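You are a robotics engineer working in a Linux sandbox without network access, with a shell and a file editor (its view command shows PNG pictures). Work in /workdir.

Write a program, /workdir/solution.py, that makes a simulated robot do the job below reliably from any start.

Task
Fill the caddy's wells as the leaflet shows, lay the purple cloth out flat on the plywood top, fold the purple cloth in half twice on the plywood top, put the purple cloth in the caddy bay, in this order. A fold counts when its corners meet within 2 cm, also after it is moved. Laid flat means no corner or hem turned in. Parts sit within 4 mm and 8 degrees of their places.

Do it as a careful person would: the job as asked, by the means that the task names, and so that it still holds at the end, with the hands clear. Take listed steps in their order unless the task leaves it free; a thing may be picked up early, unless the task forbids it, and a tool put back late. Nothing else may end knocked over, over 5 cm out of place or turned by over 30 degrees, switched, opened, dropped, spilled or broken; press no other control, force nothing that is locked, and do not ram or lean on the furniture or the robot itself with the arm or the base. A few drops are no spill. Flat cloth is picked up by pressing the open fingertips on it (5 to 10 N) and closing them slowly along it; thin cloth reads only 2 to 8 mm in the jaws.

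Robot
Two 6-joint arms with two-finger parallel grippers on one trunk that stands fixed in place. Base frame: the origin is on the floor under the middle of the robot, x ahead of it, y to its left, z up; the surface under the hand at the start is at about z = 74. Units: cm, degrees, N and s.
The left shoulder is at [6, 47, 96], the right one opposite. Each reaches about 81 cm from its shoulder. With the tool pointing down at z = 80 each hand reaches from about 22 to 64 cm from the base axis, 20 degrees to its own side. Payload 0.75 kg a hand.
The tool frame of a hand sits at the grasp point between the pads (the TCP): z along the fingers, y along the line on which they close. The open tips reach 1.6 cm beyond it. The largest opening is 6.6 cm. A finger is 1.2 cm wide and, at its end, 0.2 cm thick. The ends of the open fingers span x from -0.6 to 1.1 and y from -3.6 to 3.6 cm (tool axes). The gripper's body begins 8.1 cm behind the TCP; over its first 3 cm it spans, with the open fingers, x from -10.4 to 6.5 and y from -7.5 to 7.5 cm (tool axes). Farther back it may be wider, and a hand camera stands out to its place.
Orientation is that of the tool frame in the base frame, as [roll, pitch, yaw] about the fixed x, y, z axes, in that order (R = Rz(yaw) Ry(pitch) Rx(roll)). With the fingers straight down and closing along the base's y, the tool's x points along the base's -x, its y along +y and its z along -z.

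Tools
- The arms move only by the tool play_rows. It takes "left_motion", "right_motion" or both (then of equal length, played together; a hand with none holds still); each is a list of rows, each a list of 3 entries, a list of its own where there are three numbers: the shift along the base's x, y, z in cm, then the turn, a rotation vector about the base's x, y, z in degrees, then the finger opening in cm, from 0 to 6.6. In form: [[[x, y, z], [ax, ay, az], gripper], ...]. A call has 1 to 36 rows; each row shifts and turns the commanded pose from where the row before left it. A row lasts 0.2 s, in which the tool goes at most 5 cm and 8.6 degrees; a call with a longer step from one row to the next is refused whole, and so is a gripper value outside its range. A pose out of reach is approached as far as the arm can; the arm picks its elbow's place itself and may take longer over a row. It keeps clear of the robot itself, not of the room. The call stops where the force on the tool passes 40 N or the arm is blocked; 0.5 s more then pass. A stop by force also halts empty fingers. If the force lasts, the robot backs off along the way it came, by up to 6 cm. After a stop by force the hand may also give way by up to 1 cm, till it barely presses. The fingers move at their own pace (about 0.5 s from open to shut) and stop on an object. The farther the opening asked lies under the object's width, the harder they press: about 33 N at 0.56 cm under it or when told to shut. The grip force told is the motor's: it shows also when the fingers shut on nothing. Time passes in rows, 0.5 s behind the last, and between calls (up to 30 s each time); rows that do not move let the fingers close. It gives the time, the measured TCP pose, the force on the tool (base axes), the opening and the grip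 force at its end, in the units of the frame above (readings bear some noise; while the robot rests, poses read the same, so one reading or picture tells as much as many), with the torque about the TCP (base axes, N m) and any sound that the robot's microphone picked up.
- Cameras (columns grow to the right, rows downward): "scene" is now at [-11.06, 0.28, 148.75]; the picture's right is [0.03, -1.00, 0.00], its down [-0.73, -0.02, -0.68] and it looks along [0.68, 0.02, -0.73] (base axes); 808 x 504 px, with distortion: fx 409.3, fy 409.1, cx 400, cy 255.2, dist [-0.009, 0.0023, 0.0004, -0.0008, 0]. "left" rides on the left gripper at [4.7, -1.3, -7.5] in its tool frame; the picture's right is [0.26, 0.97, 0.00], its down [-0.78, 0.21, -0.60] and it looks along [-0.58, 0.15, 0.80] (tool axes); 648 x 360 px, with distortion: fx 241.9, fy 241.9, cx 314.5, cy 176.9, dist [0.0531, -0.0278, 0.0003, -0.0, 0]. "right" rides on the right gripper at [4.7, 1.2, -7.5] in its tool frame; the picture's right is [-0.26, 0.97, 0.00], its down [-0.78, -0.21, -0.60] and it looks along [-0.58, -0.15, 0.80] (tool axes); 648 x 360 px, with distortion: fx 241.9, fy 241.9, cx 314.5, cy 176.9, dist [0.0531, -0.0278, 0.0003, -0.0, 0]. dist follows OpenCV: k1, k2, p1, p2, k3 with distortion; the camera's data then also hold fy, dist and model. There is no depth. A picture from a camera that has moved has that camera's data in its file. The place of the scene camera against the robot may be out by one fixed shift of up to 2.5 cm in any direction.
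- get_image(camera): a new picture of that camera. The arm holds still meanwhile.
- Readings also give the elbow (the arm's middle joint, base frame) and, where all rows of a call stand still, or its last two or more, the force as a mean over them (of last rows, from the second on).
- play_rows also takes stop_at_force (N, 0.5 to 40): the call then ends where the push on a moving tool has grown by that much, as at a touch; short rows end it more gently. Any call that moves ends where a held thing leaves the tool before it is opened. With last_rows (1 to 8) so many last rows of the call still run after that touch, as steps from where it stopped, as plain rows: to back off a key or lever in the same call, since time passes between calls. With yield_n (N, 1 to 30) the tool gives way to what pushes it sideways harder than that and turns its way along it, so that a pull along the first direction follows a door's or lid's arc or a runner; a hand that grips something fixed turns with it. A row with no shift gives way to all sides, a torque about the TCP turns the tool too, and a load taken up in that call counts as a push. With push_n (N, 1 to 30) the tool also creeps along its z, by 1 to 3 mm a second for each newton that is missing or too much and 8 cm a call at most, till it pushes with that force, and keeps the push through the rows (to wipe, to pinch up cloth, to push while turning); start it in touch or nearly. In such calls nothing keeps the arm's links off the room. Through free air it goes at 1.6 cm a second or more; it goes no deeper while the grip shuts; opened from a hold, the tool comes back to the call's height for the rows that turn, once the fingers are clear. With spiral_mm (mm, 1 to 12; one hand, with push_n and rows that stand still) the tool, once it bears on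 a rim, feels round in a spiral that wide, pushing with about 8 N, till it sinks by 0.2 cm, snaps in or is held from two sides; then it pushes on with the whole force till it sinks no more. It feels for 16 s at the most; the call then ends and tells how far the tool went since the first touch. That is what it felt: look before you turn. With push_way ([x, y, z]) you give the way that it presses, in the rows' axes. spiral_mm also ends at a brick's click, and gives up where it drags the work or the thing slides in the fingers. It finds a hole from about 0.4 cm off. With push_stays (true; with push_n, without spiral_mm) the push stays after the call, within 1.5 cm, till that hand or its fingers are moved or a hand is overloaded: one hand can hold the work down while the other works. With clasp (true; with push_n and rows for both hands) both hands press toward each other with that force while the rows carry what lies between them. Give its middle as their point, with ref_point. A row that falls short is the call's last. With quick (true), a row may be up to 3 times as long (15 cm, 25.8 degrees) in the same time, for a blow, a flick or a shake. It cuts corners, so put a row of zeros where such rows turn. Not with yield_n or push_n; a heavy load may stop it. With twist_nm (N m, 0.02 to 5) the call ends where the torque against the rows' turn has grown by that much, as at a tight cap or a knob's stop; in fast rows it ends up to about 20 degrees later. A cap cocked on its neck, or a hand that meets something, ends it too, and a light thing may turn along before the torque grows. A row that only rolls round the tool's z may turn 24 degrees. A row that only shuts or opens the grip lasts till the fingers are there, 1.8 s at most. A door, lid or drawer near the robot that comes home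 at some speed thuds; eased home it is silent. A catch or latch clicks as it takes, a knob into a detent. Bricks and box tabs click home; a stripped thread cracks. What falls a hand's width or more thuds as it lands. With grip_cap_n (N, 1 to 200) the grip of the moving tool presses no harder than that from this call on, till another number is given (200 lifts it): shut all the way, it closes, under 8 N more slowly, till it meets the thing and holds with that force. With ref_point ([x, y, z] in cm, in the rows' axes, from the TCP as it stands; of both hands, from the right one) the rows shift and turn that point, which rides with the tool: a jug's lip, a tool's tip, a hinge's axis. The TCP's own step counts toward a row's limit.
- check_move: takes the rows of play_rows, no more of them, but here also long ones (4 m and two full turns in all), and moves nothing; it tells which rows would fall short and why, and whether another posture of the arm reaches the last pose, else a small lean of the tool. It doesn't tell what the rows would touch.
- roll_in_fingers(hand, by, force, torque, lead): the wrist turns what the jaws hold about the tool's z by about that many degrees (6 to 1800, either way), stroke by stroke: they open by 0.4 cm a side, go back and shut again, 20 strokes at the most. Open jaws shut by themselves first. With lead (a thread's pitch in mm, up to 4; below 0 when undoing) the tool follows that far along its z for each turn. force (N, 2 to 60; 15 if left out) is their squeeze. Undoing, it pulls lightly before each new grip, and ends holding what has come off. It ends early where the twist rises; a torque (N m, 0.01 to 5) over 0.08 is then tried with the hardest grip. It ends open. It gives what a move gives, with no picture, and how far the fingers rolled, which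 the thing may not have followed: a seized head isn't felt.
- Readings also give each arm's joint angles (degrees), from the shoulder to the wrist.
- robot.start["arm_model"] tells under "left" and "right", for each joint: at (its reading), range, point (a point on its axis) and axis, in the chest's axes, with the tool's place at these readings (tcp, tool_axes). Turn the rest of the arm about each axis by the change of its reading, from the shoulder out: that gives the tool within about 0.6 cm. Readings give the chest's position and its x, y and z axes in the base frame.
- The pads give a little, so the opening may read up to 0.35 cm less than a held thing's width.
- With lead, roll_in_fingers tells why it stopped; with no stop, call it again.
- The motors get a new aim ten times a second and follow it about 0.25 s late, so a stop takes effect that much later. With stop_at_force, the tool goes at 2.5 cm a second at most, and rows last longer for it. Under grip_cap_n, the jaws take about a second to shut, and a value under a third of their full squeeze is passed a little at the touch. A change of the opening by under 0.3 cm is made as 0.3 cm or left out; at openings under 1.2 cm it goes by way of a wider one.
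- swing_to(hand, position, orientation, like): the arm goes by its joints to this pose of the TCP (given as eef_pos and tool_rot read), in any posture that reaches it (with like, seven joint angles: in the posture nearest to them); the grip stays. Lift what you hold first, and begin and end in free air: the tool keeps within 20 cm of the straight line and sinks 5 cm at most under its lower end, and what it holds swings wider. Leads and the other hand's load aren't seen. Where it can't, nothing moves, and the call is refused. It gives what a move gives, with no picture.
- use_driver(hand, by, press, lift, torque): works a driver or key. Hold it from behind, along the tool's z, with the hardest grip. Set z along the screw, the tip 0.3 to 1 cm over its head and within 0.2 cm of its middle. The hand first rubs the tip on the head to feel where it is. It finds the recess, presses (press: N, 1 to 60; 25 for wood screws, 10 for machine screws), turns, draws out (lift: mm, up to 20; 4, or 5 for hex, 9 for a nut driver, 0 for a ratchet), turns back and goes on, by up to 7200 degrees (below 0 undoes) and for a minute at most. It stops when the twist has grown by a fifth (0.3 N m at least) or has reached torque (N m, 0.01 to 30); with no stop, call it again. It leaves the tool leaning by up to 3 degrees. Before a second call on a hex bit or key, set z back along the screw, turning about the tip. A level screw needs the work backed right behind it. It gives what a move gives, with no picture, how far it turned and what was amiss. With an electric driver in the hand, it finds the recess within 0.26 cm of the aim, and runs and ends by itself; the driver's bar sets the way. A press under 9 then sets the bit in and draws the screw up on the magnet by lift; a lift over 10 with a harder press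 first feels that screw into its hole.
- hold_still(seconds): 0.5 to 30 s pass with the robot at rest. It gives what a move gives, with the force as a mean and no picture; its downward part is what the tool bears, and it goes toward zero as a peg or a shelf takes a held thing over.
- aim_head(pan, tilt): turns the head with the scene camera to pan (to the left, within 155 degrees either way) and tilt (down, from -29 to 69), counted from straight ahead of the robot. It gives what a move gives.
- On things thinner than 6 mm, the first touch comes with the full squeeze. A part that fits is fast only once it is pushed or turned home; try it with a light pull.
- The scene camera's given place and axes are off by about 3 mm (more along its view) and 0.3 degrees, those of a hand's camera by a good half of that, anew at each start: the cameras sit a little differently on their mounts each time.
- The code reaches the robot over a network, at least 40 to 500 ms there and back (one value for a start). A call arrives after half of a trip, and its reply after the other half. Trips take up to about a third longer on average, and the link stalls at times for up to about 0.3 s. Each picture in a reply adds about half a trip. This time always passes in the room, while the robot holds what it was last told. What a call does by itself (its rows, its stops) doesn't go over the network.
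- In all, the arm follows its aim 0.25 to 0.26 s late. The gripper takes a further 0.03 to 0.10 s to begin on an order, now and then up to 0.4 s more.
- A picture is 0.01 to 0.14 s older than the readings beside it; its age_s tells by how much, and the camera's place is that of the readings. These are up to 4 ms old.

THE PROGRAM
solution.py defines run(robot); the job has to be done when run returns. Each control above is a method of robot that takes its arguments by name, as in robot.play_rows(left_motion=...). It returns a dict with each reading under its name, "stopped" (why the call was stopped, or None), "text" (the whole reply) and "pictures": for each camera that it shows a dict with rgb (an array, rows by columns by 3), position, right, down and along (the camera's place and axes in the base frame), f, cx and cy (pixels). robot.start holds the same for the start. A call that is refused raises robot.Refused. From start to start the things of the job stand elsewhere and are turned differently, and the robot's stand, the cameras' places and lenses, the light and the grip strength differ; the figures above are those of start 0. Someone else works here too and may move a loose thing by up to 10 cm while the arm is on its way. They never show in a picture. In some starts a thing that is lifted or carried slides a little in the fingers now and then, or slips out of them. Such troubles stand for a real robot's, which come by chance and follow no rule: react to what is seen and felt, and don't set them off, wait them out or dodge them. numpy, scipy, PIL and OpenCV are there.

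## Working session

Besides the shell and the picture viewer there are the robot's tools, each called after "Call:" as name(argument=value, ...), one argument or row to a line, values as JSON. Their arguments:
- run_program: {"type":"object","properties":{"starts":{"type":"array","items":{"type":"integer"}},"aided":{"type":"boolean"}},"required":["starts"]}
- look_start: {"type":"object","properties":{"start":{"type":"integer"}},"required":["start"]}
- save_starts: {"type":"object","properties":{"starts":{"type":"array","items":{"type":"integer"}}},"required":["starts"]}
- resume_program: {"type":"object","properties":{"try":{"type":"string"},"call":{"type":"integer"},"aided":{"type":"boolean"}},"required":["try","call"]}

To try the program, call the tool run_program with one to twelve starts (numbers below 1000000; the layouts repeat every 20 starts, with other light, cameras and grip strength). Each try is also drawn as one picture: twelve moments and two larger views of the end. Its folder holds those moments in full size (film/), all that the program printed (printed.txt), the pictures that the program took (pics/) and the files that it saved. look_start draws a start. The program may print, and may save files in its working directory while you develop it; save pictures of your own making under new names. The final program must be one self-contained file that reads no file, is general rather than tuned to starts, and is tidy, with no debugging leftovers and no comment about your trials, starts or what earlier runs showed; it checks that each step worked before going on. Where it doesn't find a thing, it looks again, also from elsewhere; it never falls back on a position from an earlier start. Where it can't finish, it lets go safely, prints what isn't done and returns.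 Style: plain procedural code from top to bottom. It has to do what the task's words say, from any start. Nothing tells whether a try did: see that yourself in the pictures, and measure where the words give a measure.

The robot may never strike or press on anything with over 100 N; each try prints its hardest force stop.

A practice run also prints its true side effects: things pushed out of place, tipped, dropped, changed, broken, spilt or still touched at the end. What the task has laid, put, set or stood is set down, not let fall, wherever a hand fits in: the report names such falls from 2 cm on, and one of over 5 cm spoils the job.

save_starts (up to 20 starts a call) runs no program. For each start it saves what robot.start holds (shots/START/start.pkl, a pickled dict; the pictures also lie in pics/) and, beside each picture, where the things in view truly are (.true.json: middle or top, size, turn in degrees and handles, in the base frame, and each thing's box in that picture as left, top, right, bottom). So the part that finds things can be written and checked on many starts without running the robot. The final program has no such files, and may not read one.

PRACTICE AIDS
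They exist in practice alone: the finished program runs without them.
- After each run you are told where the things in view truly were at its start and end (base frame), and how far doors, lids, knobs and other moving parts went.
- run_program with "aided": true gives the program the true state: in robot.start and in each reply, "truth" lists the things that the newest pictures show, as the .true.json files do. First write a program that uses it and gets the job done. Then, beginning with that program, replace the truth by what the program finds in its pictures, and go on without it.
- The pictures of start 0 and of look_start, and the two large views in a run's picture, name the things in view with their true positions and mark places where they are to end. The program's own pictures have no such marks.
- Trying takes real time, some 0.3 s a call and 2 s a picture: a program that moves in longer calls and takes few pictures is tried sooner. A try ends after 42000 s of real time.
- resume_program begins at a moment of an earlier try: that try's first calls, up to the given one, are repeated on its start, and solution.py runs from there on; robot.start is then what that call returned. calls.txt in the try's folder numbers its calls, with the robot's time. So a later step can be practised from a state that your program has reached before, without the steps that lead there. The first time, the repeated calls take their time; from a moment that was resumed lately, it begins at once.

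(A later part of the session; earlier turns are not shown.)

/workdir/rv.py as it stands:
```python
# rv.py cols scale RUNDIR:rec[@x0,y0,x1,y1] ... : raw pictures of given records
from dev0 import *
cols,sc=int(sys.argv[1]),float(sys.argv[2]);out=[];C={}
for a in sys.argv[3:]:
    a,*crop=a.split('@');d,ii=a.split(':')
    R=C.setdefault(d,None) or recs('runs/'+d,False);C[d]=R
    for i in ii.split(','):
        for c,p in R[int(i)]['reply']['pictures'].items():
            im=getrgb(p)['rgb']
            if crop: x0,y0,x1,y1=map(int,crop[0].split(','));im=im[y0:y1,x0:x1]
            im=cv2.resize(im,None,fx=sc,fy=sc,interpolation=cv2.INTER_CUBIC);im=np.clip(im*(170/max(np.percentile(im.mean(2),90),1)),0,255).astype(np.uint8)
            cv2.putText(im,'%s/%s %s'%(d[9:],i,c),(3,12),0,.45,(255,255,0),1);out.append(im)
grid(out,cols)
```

```bash
cd /workdir && cat > t61.py <<'E'
# relative corner positions through the transport, in the packet's frame (u: across from fold-1 line to open edge, v: toward the open end)
import re,glob,numpy as np,ast,sys
def arr(l): return np.array(ast.literal_eval(re.search(r'\[\[.*\]\]',l).group(0)))
for d in sys.argv[1:]:
    L=open('runs/'+d+'/log.txt').read().split('\n');on=False;print('==',d);yaw=0;k=0
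    for i,l in enumerate(L):
        if 'GAPS fold1' in l: f1=arr(l)
        if '] box' in l: yaw=float(re.search(r'float64\((.*?)\)',l)[1])
        if 'GAPS fold2' in l: on=True;k=0;c=arr(l);left=np.argsort(-f1[:,1])[:2];order=np.argsort(c[:,2])
        if not on: continue
        if 'GAPS turned' in l: k+=1
        m=re.search(r'GAPS (\w+)',l)
        if m: c=arr(l);tag=m[1]
        elif 'FLAPS' in l and 'comb' not in l:
            tag=' '.join(l.split('FLAPS ')[1].split()[:2]);c=np.array([ast.literal_eval(x) for x in re.findall(r'[ABCD](\[.*?\])',l)]);yaw=0
        else: continue
        a=np.radians(yaw+90*k);R=np.array([[np.cos(a),np.sin(a),0],[np.sin(a),-np.cos(a),0],[0,0,1]])
        r=(c-c.mean(0))@R.T
        print(tag.ljust(10),' '.join('%s%s(%4.1f %4.1f %4.1f)'%('ABCD'[j],'l' if j in left else 'r',*r[j]) for j in range(4)),'max %.1f'%max(np.linalg.norm(a-b) for a in c for b in c), l.split('top ')[-1])
E
python3 t61.py 030_start0 030_start10 030_start15 030_start17 030_start6 031_start53 031_start56 031_start58
```

```text
== 030_start0
fold2      Al( 0.4  0.0  0.6) Bl(-1.3  0.5  0.3) Cr( 0.7 -0.9 -0.4) Dr( 0.1  0.4 -0.4) max 2.5 76.5
turned     Al( 0.4 -0.0  0.5) Bl(-1.2  0.4  0.4) Cr( 0.7 -0.8 -0.5) Dr( 0.1  0.4 -0.5) max 2.3 76.5
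turned     Al( 0.3  0.0  0.5) Bl(-1.1  0.3  0.4) Cr( 0.7 -0.7 -0.5) Dr( 0.1  0.4 -0.5) max 2.3 76.4
shoved     Al( 0.4  0.0  0.5) Bl(-1.1  0.3  0.4) Cr( 0.7 -0.8 -0.4) Dr( 0.1  0.4 -0.4) max 2.2 76.3
shoved     Al( 0.4  0.0  0.5) Bl(-1.0  0.3  0.3) Cr( 0.6 -0.8 -0.3) Dr( 0.1  0.4 -0.6) max 2.1 76.3
open left  Al( 0.4  0.0  0.5) Bl(-1.0  0.3  0.3) Cr( 0.7 -0.8 -0.3) Dr( 0.1  0.4 -0.6) max 2.1 76.3
shut left  Al( 0.4  0.0  0.4) Bl(-1.0  0.1  0.6) Cr( 0.7 -0.7 -0.6) Dr(-0.0  0.5 -0.6) max 2.2 76.6
hung 3     Al( 1.3 -0.9  0.4) Bl(-0.2 -1.3  1.0) Cr(-1.7  2.0 -1.3) Dr( 0.7  0.4 -0.2) max 4.5 93.7
landed 3   Al( 1.1 -0.9  0.4) Bl(-0.4 -1.6  1.1) Cr(-1.0  1.9 -1.5) Dr( 0.3  0.7  0.1) max 4.4 87.1
laid 3     Al( 0.6 -0.2  0.4) Bl(-0.7 -0.8  1.5) Cr( 0.5  0.1 -1.2) Dr(-0.5  0.9 -0.6) max 3.1 78.0
bay        Al( 0.4 -0.2  0.4) Bl(-0.9 -0.1  0.3) Cr( 0.5 -0.4 -0.4) Dr( 0.0  0.6 -0.4) max 1.6 77.3
== 030_start10
fold2      Al( 0.2 -0.3  0.4) Br(-0.2 -0.1 -0.4) Cr(-0.1  0.4 -0.2) Dl( 0.2 -0.0  0.2) max 1.0 76.9
turned     Al( 0.3 -0.4  0.4) Br(-0.3  0.0 -0.3) Cr(-0.2  0.4 -0.1) Dl( 0.2 -0.0  0.2) max 1.1 76.8
turned     Al( 0.4 -0.5  0.4) Br(-0.4  0.0 -0.3) Cr(-0.2  0.5 -0.1) Dl( 0.2  0.0  0.1) max 1.2 76.7
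shoved     Al( 0.4 -0.3  0.6) Br(-0.4 -0.1 -0.5) Cr(-0.2  0.3 -0.5) Dl( 0.2  0.1  0.3) max 1.4 76.0
shoved     Al( 0.4 -0.4  0.5) Br(-0.4 -0.1 -0.4) Cr(-0.2  0.4 -0.4) Dl( 0.2  0.0  0.3) max 1.3 76.1
open left  Al( 0.4 -0.4  0.5) Br(-0.4 -0.1 -0.4) Cr(-0.2  0.4 -0.4) Dl( 0.2  0.0  0.3) max 1.3 76.1
shut left  Al( 0.5 -0.5  0.4) Br(-0.5  0.0 -0.4) Cr(-0.2  0.5 -0.2) Dl( 0.2 -0.0  0.1) max 1.4 76.1
hung 3     Al( 0.7 -0.6  0.0) Br(-0.7  0.2 -0.1) Cr(-0.3  0.5  0.2) Dl( 0.4 -0.1 -0.1) max 1.6 94.4
landed 3   Al( 0.7 -0.4 -0.2) Br(-0.9  0.2 -0.1) Cr(-0.4  0.4  0.3) Dl( 0.5 -0.1  0.0) max 1.7 87.2
laid 3     Al( 0.5 -0.6  0.3) Br(-0.5  0.2 -0.4) Cr(-0.2  0.5  0.1) Dl( 0.2 -0.0  0.0) max 1.5 78.6
bay        Al( 0.4 -0.7  0.4) Br(-0.4  0.2 -0.3) Cr(-0.2  0.6 -0.1) Dl( 0.2 -0.1  0.2) max 1.6 78.9
== 030_start15
fold2      Al( 0.4  0.1  0.8) Br( 0.6  0.2 -0.5) Cr( 0.3 -0.9 -0.6) Dl(-1.2  0.5  0.3) max 2.3 76.3
turned     Al( 0.3  0.2  0.8) Br( 0.5  0.2 -0.5) Cr( 0.3 -0.8 -0.6) Dl(-1.1  0.5  0.4) max 2.2 76.3
turned     Al( 0.4  0.2  0.7) Br( 0.4  0.3 -0.5) Cr( 0.3 -0.7 -0.6) Dl(-1.0  0.3  0.5) max 2.0 76.2
shoved     Al( 0.3  0.2  0.7) Br( 0.4  0.2 -0.5) Cr( 0.3 -0.8 -0.6) Dl(-1.1  0.3  0.4) max 2.0 76.2
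open left  Al( 0.3  0.2  0.7) Br( 0.4  0.2 -0.5) Cr( 0.3 -0.8 -0.6) Dl(-1.1  0.3  0.4) max 2.0 76.2
shut left  Al( 0.4  0.1  0.7) Br( 0.4  0.3 -0.6) Cr( 0.3 -0.7 -0.7) Dl(-1.1  0.2  0.7) max 2.2 76.3
hung 3     Al( 1.7  0.4  0.6) Br(-0.7  1.0 -0.9) Cr(-2.7 -0.3 -1.6) Dl( 1.8 -1.2  2.0) max 5.8 94.1
landed 3   Al( 1.9 -0.5  0.8) Br(-1.0  1.2 -0.6) Cr(-1.8  0.8 -1.5) Dl( 0.9 -1.5  1.5) max 4.6 87.0
laid 3     Al( 0.4 -0.1  0.7) Br( 0.1  0.7 -0.5) Cr( 0.1 -0.0 -1.2) Dl(-0.7 -0.5  0.9) max 2.3 77.9
bay        Al( 0.2  0.0  0.8) Br( 0.4  0.5 -0.6) Cr( 0.1 -0.3 -0.7) Dl(-0.7 -0.3  0.5) max 1.7 76.1
== 030_start17
fold2      Al( 0.0 -0.6  0.6) Br(-0.0  0.3 -0.4) Cr(-0.1  0.4 -0.1) Dl( 0.1 -0.1 -0.1) max 1.3 77.2
turned     Al( 0.1 -0.7  0.6) Br(-0.0  0.4 -0.4) Cr(-0.2  0.4 -0.1) Dl( 0.2 -0.1 -0.1) max 1.5 77.0
turned     Al( 0.2 -0.7  0.6) Br(-0.1  0.4 -0.4) Cr(-0.2  0.4 -0.1) Dl( 0.2 -0.1 -0.1) max 1.6 76.9
shoved     Al( 0.2 -0.6  1.0) Br(-0.1  0.2 -0.8) Cr(-0.2  0.4 -0.3) Dl( 0.1 -0.1  0.1) max 2.0 76.9
open left  Al( 0.2 -0.6  1.0) Br(-0.1  0.2 -0.8) Cr(-0.2  0.4 -0.3) Dl( 0.1 -0.1  0.1) max 2.0 76.9
shut left  Al( 0.2 -0.7  0.6) Br(-0.2  0.4 -0.5) Cr(-0.2  0.4  0.1) Dl( 0.2 -0.1 -0.0) max 1.6 77.0
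hung 3     Al( 0.5 -1.0  0.3) Br(-0.7  0.7 -0.6) Cr(-0.2  0.4  0.2) Dl( 0.3 -0.2  0.0) max 2.3 93.6
landed 3   Al( 0.5 -0.8 -0.2) Br(-0.6  0.7 -0.2) Cr(-0.1  0.2  0.5) Dl( 0.1 -0.0 -0.1) max 1.9 86.7
laid 3     Al( 0.6 -1.1  0.1) Br(-0.5  0.7 -0.3) Cr(-0.2  0.4  0.2) Dl( 0.2 -0.2  0.0) max 2.1 78.6
bay        Al( 0.1 -1.1  0.5) Br(-0.1  0.6 -0.4) Cr(-0.2  0.7 -0.1) Dl( 0.1 -0.3 -0.1) max 2.0 78.4
== 030_start6
fold2      Al(-0.1  0.6  0.5) Br( 0.0 -0.5 -0.2) Cr( 0.6 -0.5 -0.7) Dl(-0.6  0.4  0.5) max 1.9 76.5
turned     Al(-0.1  0.5  0.5) Br( 0.1 -0.4 -0.3) Cr( 0.6 -0.5 -0.5) Dl(-0.6  0.4  0.5) max 1.8 76.5
turned     Al(-0.2  0.5  0.5) Br( 0.1 -0.4 -0.3) Cr( 0.6 -0.5 -0.5) Dl(-0.5  0.4  0.5) max 1.7 76.3
shoved     Al(-0.1  0.6  0.4) Br( 0.0 -0.4 -0.2) Cr( 0.5 -0.5 -0.7) Dl(-0.5  0.4  0.5) max 1.8 76.3
shoved     Al(-0.1  0.6  0.4) Br( 0.1 -0.5 -0.3) Cr( 0.6 -0.5 -0.5) Dl(-0.5  0.4  0.5) max 1.7 76.1
open left  Al(-0.1  0.5  0.4) Br( 0.1 -0.5 -0.3) Cr( 0.6 -0.5 -0.5) Dl(-0.5  0.3  0.5) max 1.7 76.1
shut left  Al(-0.2  0.5  0.5) Br( 0.0 -0.4 -0.5) Cr( 0.6 -0.4 -0.9) Dl(-0.5  0.2  0.9) max 2.2 76.1
hung 3     Al( 0.0  0.1  0.7) Br( 0.1 -0.2 -0.6) Cr( 0.2  0.5 -0.9) Dl(-0.4 -0.2  0.7) max 1.8 93.7
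landed 3   Al( 0.1 -0.2  0.7) Br( 0.2 -0.4 -0.6) Cr(-0.0  1.2 -0.8) Dl(-0.4 -0.6  0.8) max 2.4 87.4
laid 3     Al( 0.0  0.2  0.8) Br(-0.2  0.2 -0.8) Cr( 0.5  0.4 -1.0) Dl(-0.4 -0.9  1.2) max 2.7 79.3
bay        Al(-0.0  0.2  0.5) Br(-0.1  0.1  0.0) Cr( 0.5  0.0 -0.8) Dl(-0.3 -0.2  0.2) max 1.4 77.5
== 031_start53
fold2      Ar( 0.7 -0.6  0.2) Bl(-1.0  0.7 -0.1) Cl( 0.1  0.4  0.2) Dr( 0.3 -0.5 -0.3) max 2.1 76.2
tidied     Ar( 0.6 -0.6  0.1) Bl(-1.1  0.7  0.0) Cl( 0.1  0.3  0.2) Dr( 0.3 -0.5 -0.3) max 2.1 76.2
turned     Ar( 0.6 -0.5  0.1) Bl(-1.0  0.7  0.0) Cl( 0.2  0.3  0.2) Dr( 0.3 -0.4 -0.3) max 2.0 76.2
turned     Ar( 0.6 -0.4  0.1) Bl(-1.1  0.6  0.0) Cl( 0.3  0.2  0.2) Dr( 0.3 -0.4 -0.3) max 2.0 76.2
shoved     Ar( 0.6 -0.5  0.1) Bl(-1.1  0.6 -0.1) Cl( 0.2  0.2  0.2) Dr( 0.3 -0.4 -0.3) max 2.0 76.2
open left  Ar( 0.6 -0.5  0.1) Bl(-1.1  0.6 -0.1) Cl( 0.2  0.2  0.2) Dr( 0.3 -0.4 -0.3) max 2.0 76.2
shut left  Ar( 0.7 -0.4 -0.0) Bl(-1.1  0.7 -0.0) Cl( 0.2  0.2  0.5) Dr( 0.3 -0.4 -0.4) max 2.1 76.2
hung 3     Ar( 1.6  0.1 -0.1) Bl( 0.5  0.1  1.2) Cl( 1.8 -0.2  1.4) Dr(-3.9  0.2 -2.6) max 7.0 93.6
landed 3   Ar( 1.1  0.3 -0.4) Bl( 0.3 -0.5  1.3) Cl( 1.6 -0.9  1.4) Dr(-2.9  1.2 -2.2) max 6.1 87.1
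laid 3     Ar( 0.3  0.2 -0.4) Bl(-0.8 -0.0  0.6) Cl( 0.5 -0.5  0.9) Dr(-0.1  0.4 -1.1) max 2.3 77.5
bay        Ar( 0.5 -0.0 -0.0) Bl(-1.0  0.4  0.0) Cl( 0.3 -0.4  0.2) Dr( 0.2  0.0 -0.2) max 1.5 77.1
end        Ar( 0.5 -0.0 -0.0) Bl(-1.0  0.4  0.0) Cl( 0.3 -0.4  0.2) Dr( 0.2  0.0 -0.2) max 1.5 77.1
== 031_start56
fold2      Al( 1.0 -0.6  1.1) Br(-0.7  0.8 -0.8) Cr( 0.0  0.2 -0.6) Dl(-0.3 -0.5  0.3) max 2.9 76.9
tidied     Al( 1.0 -0.6  0.5) Br(-0.8  0.8 -0.5) Cr(-0.1  0.1 -0.2) Dl(-0.1 -0.2  0.2) max 2.5 76.9
turned     Al( 1.1 -0.7  0.4) Br(-0.9  0.7 -0.4) Cr(-0.1  0.1 -0.2) Dl(-0.0 -0.2  0.3) max 2.6 77.0
turned     Al( 1.2 -0.7  0.4) Br(-1.0  0.8 -0.4) Cr(-0.2  0.1 -0.2) Dl(-0.0 -0.2  0.3) max 2.7 77.0
shoved     Al( 1.1 -0.5  1.0) Br(-1.0  0.3 -1.3) Cr(-0.2  0.2 -0.2) Dl( 0.0  0.0  0.5) max 3.2 76.7
open left  Al( 1.2 -0.5  0.9) Br(-1.2  0.1 -1.4) Cr(-0.2  0.2 -0.1) Dl( 0.0  0.0  0.7) max 3.4 76.7
shut left  Al( 1.3 -0.5  0.5) Br(-1.8  0.4 -1.0) Cr(-0.0  0.4 -0.0) Dl( 0.5 -0.3  0.5) max 3.5 76.6
hung 3     Al( 2.0 -0.9  0.4) Br(-2.2  0.4 -0.2) Cr(-0.4  0.6 -0.1) Dl( 0.4 -0.2 -0.0) max 4.4 94.1
landed 3   Al( 1.8 -0.5  0.1) Br(-2.7  0.5 -0.3) Cr( 0.0  0.3  0.2) Dl( 0.8 -0.3  0.1) max 4.6 87.1
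laid 3     Al( 1.6 -0.5  0.3) Br(-2.3  0.3 -0.9) Cr( 0.1  0.4  0.2) Dl( 0.7 -0.3  0.3) max 4.2 78.1
bay        Al( 1.1 -0.9  0.4) Br(-1.0  0.8 -0.5) Cr(-0.3  0.5 -0.1) Dl( 0.1 -0.4  0.2) max 2.8 76.4
end        Al( 1.1 -0.9  0.4) Br(-1.0  0.8 -0.5) Cr(-0.3  0.5 -0.1) Dl( 0.1 -0.4  0.2) max 2.8 76.4
== 031_start58
fold2      Al(-0.5  0.7  0.2) Bl( 0.6 -1.2  0.7) Cr(-0.9  0.9 -0.5) Dr( 0.7 -0.4 -0.5) max 2.8 76.6
tidied     Al(-0.5  0.6  0.2) Bl( 0.6 -1.1  0.7) Cr(-0.8  0.9 -0.4) Dr( 0.7 -0.4 -0.4) max 2.7 76.5
turned     Al(-0.5  0.6  0.2) Bl( 0.7 -1.2  0.7) Cr(-0.9  0.9 -0.4) Dr( 0.7 -0.3 -0.4) max 2.9 76.3
turned     Al(-0.5  0.7  0.2) Bl( 0.7 -1.3  0.6) Cr(-0.8  0.9 -0.4) Dr( 0.6 -0.3 -0.4) max 2.9 76.3
shoved     Al(-0.5  0.7  0.2) Bl( 0.8 -1.2  0.8) Cr(-0.9  0.9 -0.6) Dr( 0.7 -0.3 -0.5) max 3.0 76.3
open left  Al(-0.5  0.7  0.2) Bl( 0.8 -1.2  0.8) Cr(-0.9  0.9 -0.6) Dr( 0.7 -0.3 -0.5) max 3.0 76.3
shut left  Al(-0.5  0.6  0.5) Bl( 0.9 -1.3  0.6) Cr(-1.0  0.9 -0.1) Dr( 0.5 -0.3 -1.0) max 3.0 76.3
hung 3     Al(-0.4  0.1  0.9) Bl( 1.0 -1.5 -0.3) Cr(-0.8  0.7  0.5) Dr( 0.1  0.7 -0.9) max 3.0 93.6
landed 3   Al(-0.2 -0.7  1.3) Bl( 1.1 -2.2 -0.4) Cr(-0.9  1.1  0.3) Dr(-0.1  1.6 -1.3) max 4.1 87.5
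laid 3     Al(-0.5  0.2  0.9) Bl( 1.0 -1.2 -0.5) Cr(-0.9  0.6  0.5) Dr( 0.3  0.4 -0.8) max 2.7 78.1
bay        Al(-0.5  0.4  0.2) Bl( 0.9 -1.7  0.6) Cr(-1.0  1.2 -0.4) Dr( 0.7  0.0 -0.4) max 3.7 76.6
end        Al(-0.5  0.4  0.2) Bl( 0.9 -1.7  0.6) Cr(-1.0  1.2 -0.4) Dr( 0.7  0.0 -0.4) max 3.7 76.6
```

```bash
cd /workdir && for s in 47 53 56 51; do grep -h "FLAPS \(shut\|laid 2\)\|GAPS fold2" runs/031_start$s/log.txt | head -3 | cut -c1-40; done; python3 rv.py 4 0.75 031_start47:213,217,222 031_start47:218@100,130,500,430 031_start53:145,149,154 031_start53:150@100,130,500,430 031_start56:172,176,181 031_start56:177@100,130,500,430 031_start51:182,186,191 031_start51:187@100,130,500,430
```

```text
[214 449 2176] FLAPS shut left tip [37.5
[218 457 2284] FLAPS laid 2 left tip [37
[222 464 2336] GAPS fold2 [1.3, 1.1, 0.8
[146 344 1626] FLAPS shut left tip [37.1
[150 352 1700] FLAPS laid 2 left tip [36
[154 358 1737] GAPS fold2 [2.1, 1.0, 0.6
[173 417 2451] FLAPS shut left tip [36.4
[177 425 2556] FLAPS laid 2 left tip [36
[181 433 2600] GAPS fold2 [2.9, 1.2, 1.5
[183 404 1882] FLAPS shut left tip [37.2
[187 411 1938] FLAPS laid 2 left tip [36
[191 418 1963] GAPS fold2 [1.1, 0.9, 1.9
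```

View /workdir/tmp/a.png

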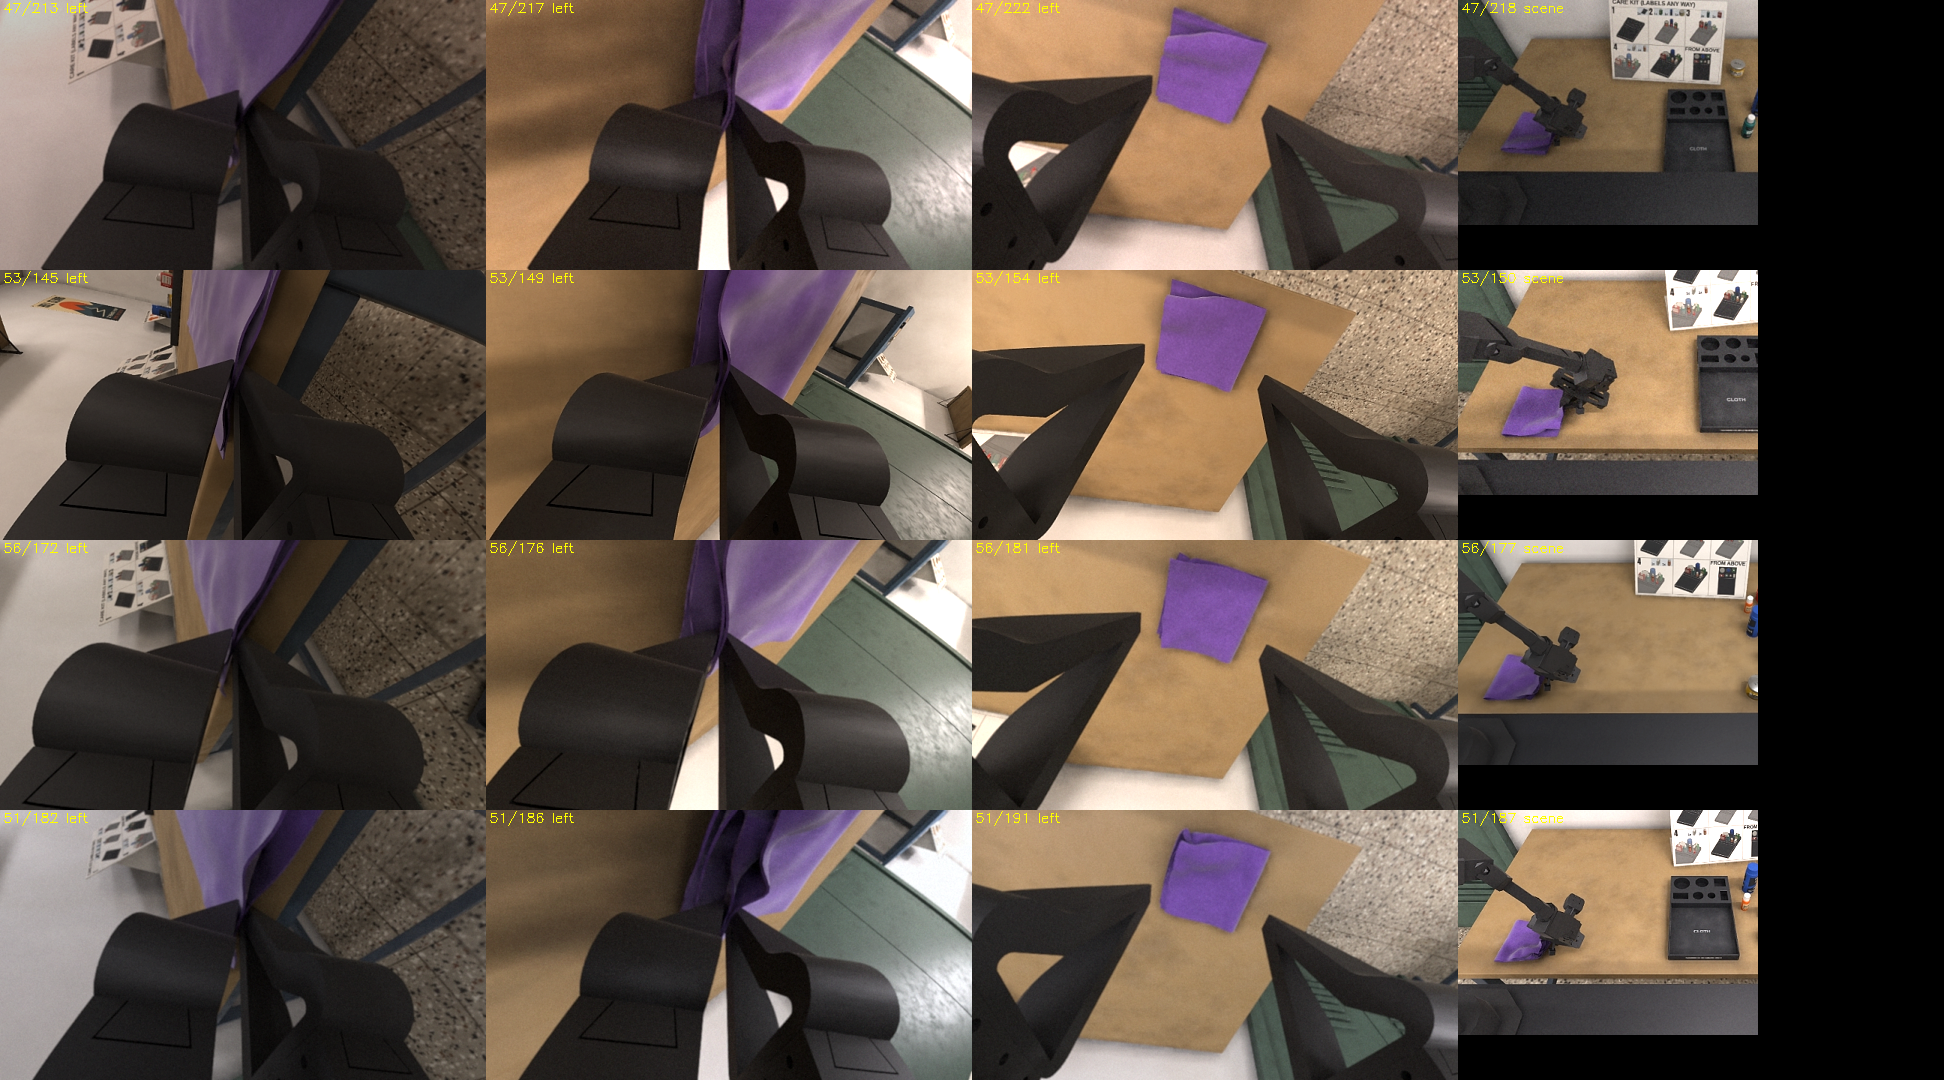

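```bash
cd /workdir && cat > t62.py <<'E'
import re,glob,numpy as np,ast
def arr(l): return np.array(ast.literal_eval(re.search(r'\[\[.*\]\]',l).group(0)))
def flaps(l,yaw):
    tip=np.array(ast.literal_eval(re.search(r'tip (\[.*?\])',l)[1]));c=np.array([ast.literal_eval(x) for x in re.findall(r'[ABCD](\[.*?\])',l)])
    a=np.radians(yaw);R=np.array([[np.cos(a),-np.sin(a)],[np.sin(a),np.cos(a)]])
    return tip,np.c_[c[:,:2]@R.T+tip[:2],c[:,2]+74.1]
for d in '030_start0 030_start10 030_start12 030_start15 030_start17 030_start6 031_start45 031_start47 031_start49 031_start51 031_start53 031_start56 031_start58 031_start59'.split():
    L=open('runs/'+d+'/log.txt').read().split('\n');on=False
    for i,l in enumerate(L):
        if 'GAPS fold1' in l: on=True
        if not on: continue
        if '] box' in l:
            yaw=float(re.search(r'float64\((.*?)\)',l)[1]);m=[ast.literal_eval(re.sub(r'\s+',' ',x)) for x in re.findall(r'array\((\[.*?\])\)',l)]
        if '] overhang' in l: ov=l.split()[4],l.split()[7]
        if 'GAPS shoved' in l: sh=arr(l);left=np.argsort(-sh[:,1])[:2];right=np.argsort(-sh[:,1])[2:];box=m;by=yaw
        if 'FLAPS open' in l: t0,op=flaps(l,by)
        if 'FLAPS shut' in l: t1,su=flaps(l,by);hold=l.split('hold ')[1].split()[0]
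        if 'FLAPS laid 2' in l: t2,la=flaps(l,by)
        if '] easiest' in l: ez=l.split('(')[1].strip(')')
        if 'GAPS fold2' in l:
            c=arr(l);f=lambda a,k:a[k].mean(0)
            print(d[5:].ljust(7),'ov',*ov,ez[-6:],'| Redge-true %.1f'%(box[0][1]-box[1][1]/2-f(sh,right)[1]),'| R moves y: open %.1f shut %.1f laid %.1f end %.1f'%tuple(f(a,right)[1]-f(b,right)[1] for a,b in ((op,sh),(su,op),(la,su),(c,la))),
              '| L-tip shut',(f(su,left)-t1).round(1),'laid',(f(la,left)-t2).round(1),'release',(f(c,left)-f(la,left)).round(1),'| tip2-Rsh %.1f'%(t2[1]-f(sh,right)[1]),'res',(f(c,left)-f(c,right)).round(1))
            break
E
python3 t62.py
```

```text
tart0   ov 2.18 1.8 75, 20 | Redge-true -0.5 | R moves y: open -0.1 shut 0.1 laid -0.1 end 0.0 | L-tip shut [ 5.1  1.6 -0.8] laid [ 5.2 -1.7  1.1] release [ 0.2 -0.4 -1.9] | tip2-Rsh 1.6 res [-0.9 -0.4  0.8]
tart10  ov 2.17 2.19 75, 20 | Redge-true 0.1 | R moves y: open 0.0 shut 0.1 laid -0.1 end -0.0 | L-tip shut [ 4.9  1.6 -0.1] laid [ 4.8 -2.   0.6] release [ 0.2  0.  -1.3] | tip2-Rsh 2.2 res [0.4 0.3 0.6]
tart12  ov 1.67 1.46 75, 10 | Redge-true -0.3 | R moves y: open 0.0 shut -0.0 laid -0.2 end 0.1 | L-tip shut [ 4.6  0.9 -0. ] laid [ 4.6 -1.4  0.1] release [-0.2 -0.1 -1. ] | tip2-Rsh 1.2 res [-1.5 -0.2  0.6]
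tart15  ov 2.02 1.83  75, 0 | Redge-true -0.6 | R moves y: open 0.0 shut -0.0 laid -0.1 end -0.0 | L-tip shut [ 4.7  1.5 -0.7] laid [ 4.8 -1.9  0.8] release [-0.1 -0.2 -1.3] | tip2-Rsh 1.4 res [-0.9 -0.6  1.1]
tart17  ov 2.15 2.38 70, 20 | Redge-true 0.0 | R moves y: open -0.0 shut 0.1 laid -0.6 end -0.0 | L-tip shut [ 5.8  1.7 -0.6] laid [ 5.3 -2.  -0.2] release [ 0.   0.1 -0.6] | tip2-Rsh 2.0 res [0.2 0.7 0.5]
tart6   ov 1.9 1.91  75, 0 | Redge-true -0.4 | R moves y: open 0.0 shut -0.1 laid -0.0 end -0.1 | L-tip shut [ 4.9  2.  -0.4] laid [ 4.8 -2.3  0.7] release [ 0.2 -0.3 -0.9] | tip2-Rsh 1.4 res [-0.7 -1.   0.9]
tart45  ov 2.05 2.0 65, 20 | Redge-true -0.6 | R moves y: open 0.0 shut 0.1 laid -0.5 end -0.0 | L-tip shut [ 4.6  2.  -0.8] laid [ 4.8 -1.5  1.3] release [-0.1 -0.  -1.5] | tip2-Rsh 1.0 res [-1.1 -0.2  1.1]
tart47  ov 2.09 2.35 65, 20 | Redge-true 0.1 | R moves y: open 0.0 shut 0.2 laid -1.1 end -0.0 | L-tip shut [ 5.3  1.3 -0.6] laid [ 5.3 -2.5  0. ] release [-0.  -0.  -1.2] | tip2-Rsh 1.4 res [ 0.4 -0.4  0.2]
tart49  ov 1.89 1.96 65, 20 | Redge-true -0.1 | R moves y: open 0.1 shut 0.1 laid -0.6 end -0.0 | L-tip shut [ 6.1  0.9 -0.4] laid [ 4.5 -0.6 -0.9] release [0.1 0.1 0.1] | tip2-Rsh 1.4 res [-0.4  1.2  0.7]
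tart51  ov 1.76 2.01 65, 20 | Redge-true 0.4 | R moves y: open -0.1 shut 0.2 laid -0.9 end 0.1 | L-tip shut [ 6.1  0.8 -0.5] laid [ 5.7 -1.9 -0.1] release [ 0.2  0.1 -0.8] | tip2-Rsh 1.8 res [0.5 0.7 0.7]
tart53  ov 1.72 1.77  75, 0 | Redge-true -0.1 | R moves y: open -0.0 shut 0.1 laid -0.2 end 0.0 | L-tip shut [ 5.   1.2 -0.5] laid [ 5.1 -2.   0.1] release [ 0.1 -0.1 -1.2] | tip2-Rsh 1.0 res [-0.9 -1.   0.1]
tart56  ov 1.82 1.69 70, 20 | Redge-true -0.2 | R moves y: open 0.0 shut 0.0 laid -0.5 end -0.0 | L-tip shut [5.4 0.9 0. ] laid [ 5.4 -0.9  0. ] release [0.  0.2 0.1] | tip2-Rsh 1.2 res [0.7 1.  1.4]
tart58  ov 1.89 1.67 75, 10 | Redge-true 0.1 | R moves y: open -0.0 shut -0.0 laid -0.2 end 0.0 | L-tip shut [ 6.4  0.9 -0.4] laid [ 6.  -1.2 -0.2] release [-0.1  0.1 -0.5] | tip2-Rsh 1.5 res [0.2 0.5 1. ]
tart59  ov 1.83 2.28 65, 20 | Redge-true -0.5 | R moves y: open -0.1 shut 0.2 laid -0.2 end 0.1 | L-tip shut [4.  1.5 0.2] laid [ 3.4 -0.9  0.9] release [ 0.5 -0.6 -1.2] | tip2-Rsh 0.8 res [-1.8 -0.8  1.2]
```

```bash
cd /workdir && cat src/ORDER && wc -l src/*.py && cat mk.sh && cat exp_k5.py && cat src/main.py
```

```text
base camera colours caddy items room partsee motion calib grasp fill clothsee touch flatten fold packet main
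   189 src/base.py
   159 src/caddy.py
    76 src/calib.py
   139 src/camera.py
   125 src/clothsee.py
    47 src/colours.py
   130 src/dev.py
   349 src/fill.py
   275 src/flatten.py
   118 src/fold.py
   102 src/grasp.py
   119 src/items.py
    74 src/main.py
   283 src/motion.py
   222 src/packet.py
   189 src/partsee.py
   152 src/room.py
   161 src/touch.py
  2909 total
#!/bin/sh
# mk.sh exp.py : dev build
cd /workdir
cat $(for m in $(cat src/ORDER); do echo src/$m.py; done) src/dev.py "$@" > solution.py && python3 -m py_compile solution.py && wc -l solution.py


DEV_LIMIT = 640
BASE = dict(skip=True, comb=4, bias2=0.35, tidy=True)
VARIANTS = [dict(), dict(comb=0)]


def _variant(job):
    layout = _layout(job)
    v = BASE | VARIANTS[[0, 1, 2, 4, 6, 7, 8, 10, 12, 15, 16, 17, 3, 5, 9, 11, 13, 14, 18, 19].index(layout) % len(VARIANTS)]
    note('LAYOUT', layout, v)
    return v


def _tidy(job, box):
    if not job['v']['tidy'] or box[2].max() > 17: return box
    corner = box_corners(*box)[3]
    comb_corner(job, corner, box[1] + 135)
    box = box_from_above(job, box)[0]
    _gaps(job, 'tidied')
    return box


# ------------------------------------------------------------ the whole job


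def measures(box, least, most):
    note("measures", box and box[2])
    return box is not None and np.all(box[2] > least) and np.all(box[2] < most)


def fold_twice(job, middle, yaw):
    """Fold the flat cloth twice and measure it after each fold. Gives its box if its layers have come out even, else None."""
    _gaps(job, "flat")  # DEV
    held = fold_once(job, middle, yaw)
    outline = look_at_cloth(job)
    _gaps(job, "fold1")  # DEV
    strip = folded_box(outline) if held and outline is not None else None
    if strip: close_outline(job, 'left', strip[0] + [2, 0], 30, tool_rot(0)); note('STRIP')  # DEV
    if not measures(strip, (13.3, 28.3), (15.7, 30.9)):
        return None
    box = fold_again(job, strip)
    box = box and box_from_above(job, box)[0]
    _gaps(job, "fold2")  # DEV
    if box: box = _tidy(job, box)  # DEV
    return box if measures(box, 13.3, 16.3) else None


def fold_and_stow(job):
    """Lay the cloth flat, fold it and put it in the bay, beginning anew where a step goes wrong. Gives what isn't done."""
    undone = "the cloth is not laid flat, folded and put in the bay"
    for _ in range(5):
        park(job, "left")
        track_caddy(job, scene_look(job))
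        flat = lay_flat(job, folding_place(job))
        note("FLAT", flat)
        if flat is None:
            break
        undone = "the cloth is not folded and put in the bay"
        box = fold_twice(job, *flat)
        if box is not None and put_in_bay(job, box):
            return None if settle_in_bay(job, box[2]) else "the folded cloth doesn't lie well in the bay"
    return undone


def do_job(job):
    """Gives what isn't done, or None."""
    move_together(job, {hand: [(PARK[hand], tool_rot(0))] for hand in HANDS}, step=4.8, turn=8)
    if not find_caddy(job):
        return "nothing is done, for the caddy wasn't found"
    if job["robot"].truth: _shift(job)  # DEV
    if not any(calibrate(job, "right") for _ in range(2)):
        return "nothing is done, for the right hand couldn't see the caddy"
    if job["v"]["skip"]: job["seated"] = set(PARTS)  # DEV
    if not job["v"]["skip"]:  # DEV
      if not fill_wells(job):
        return "the cloth is untouched, and these parts are not in their wells: " + ", ".join(sorted(set(PARTS) - job["seated"]))
    park(job, "right")
    if not any(calibrate(job, "left") for _ in range(2)):
        return "the cloth is untouched, for the left hand couldn't see the caddy"
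    return fold_and_stow(job)


def run(robot):
    robot = _Spy(robot)  # DEV
    job = new_job(robot)
    job["v"] = _variant(job)  # DEV
    try:
        undone = do_job(job)
        for hand in HANDS:
            park(job, hand)
    except robot.Refused as refusal:
        undone = f"the job was broken off, for a move was refused ({refusal})"
    print("Not done: " + undone if undone else "Done.")
    note("END", undone); _gaps(job, "end")
```

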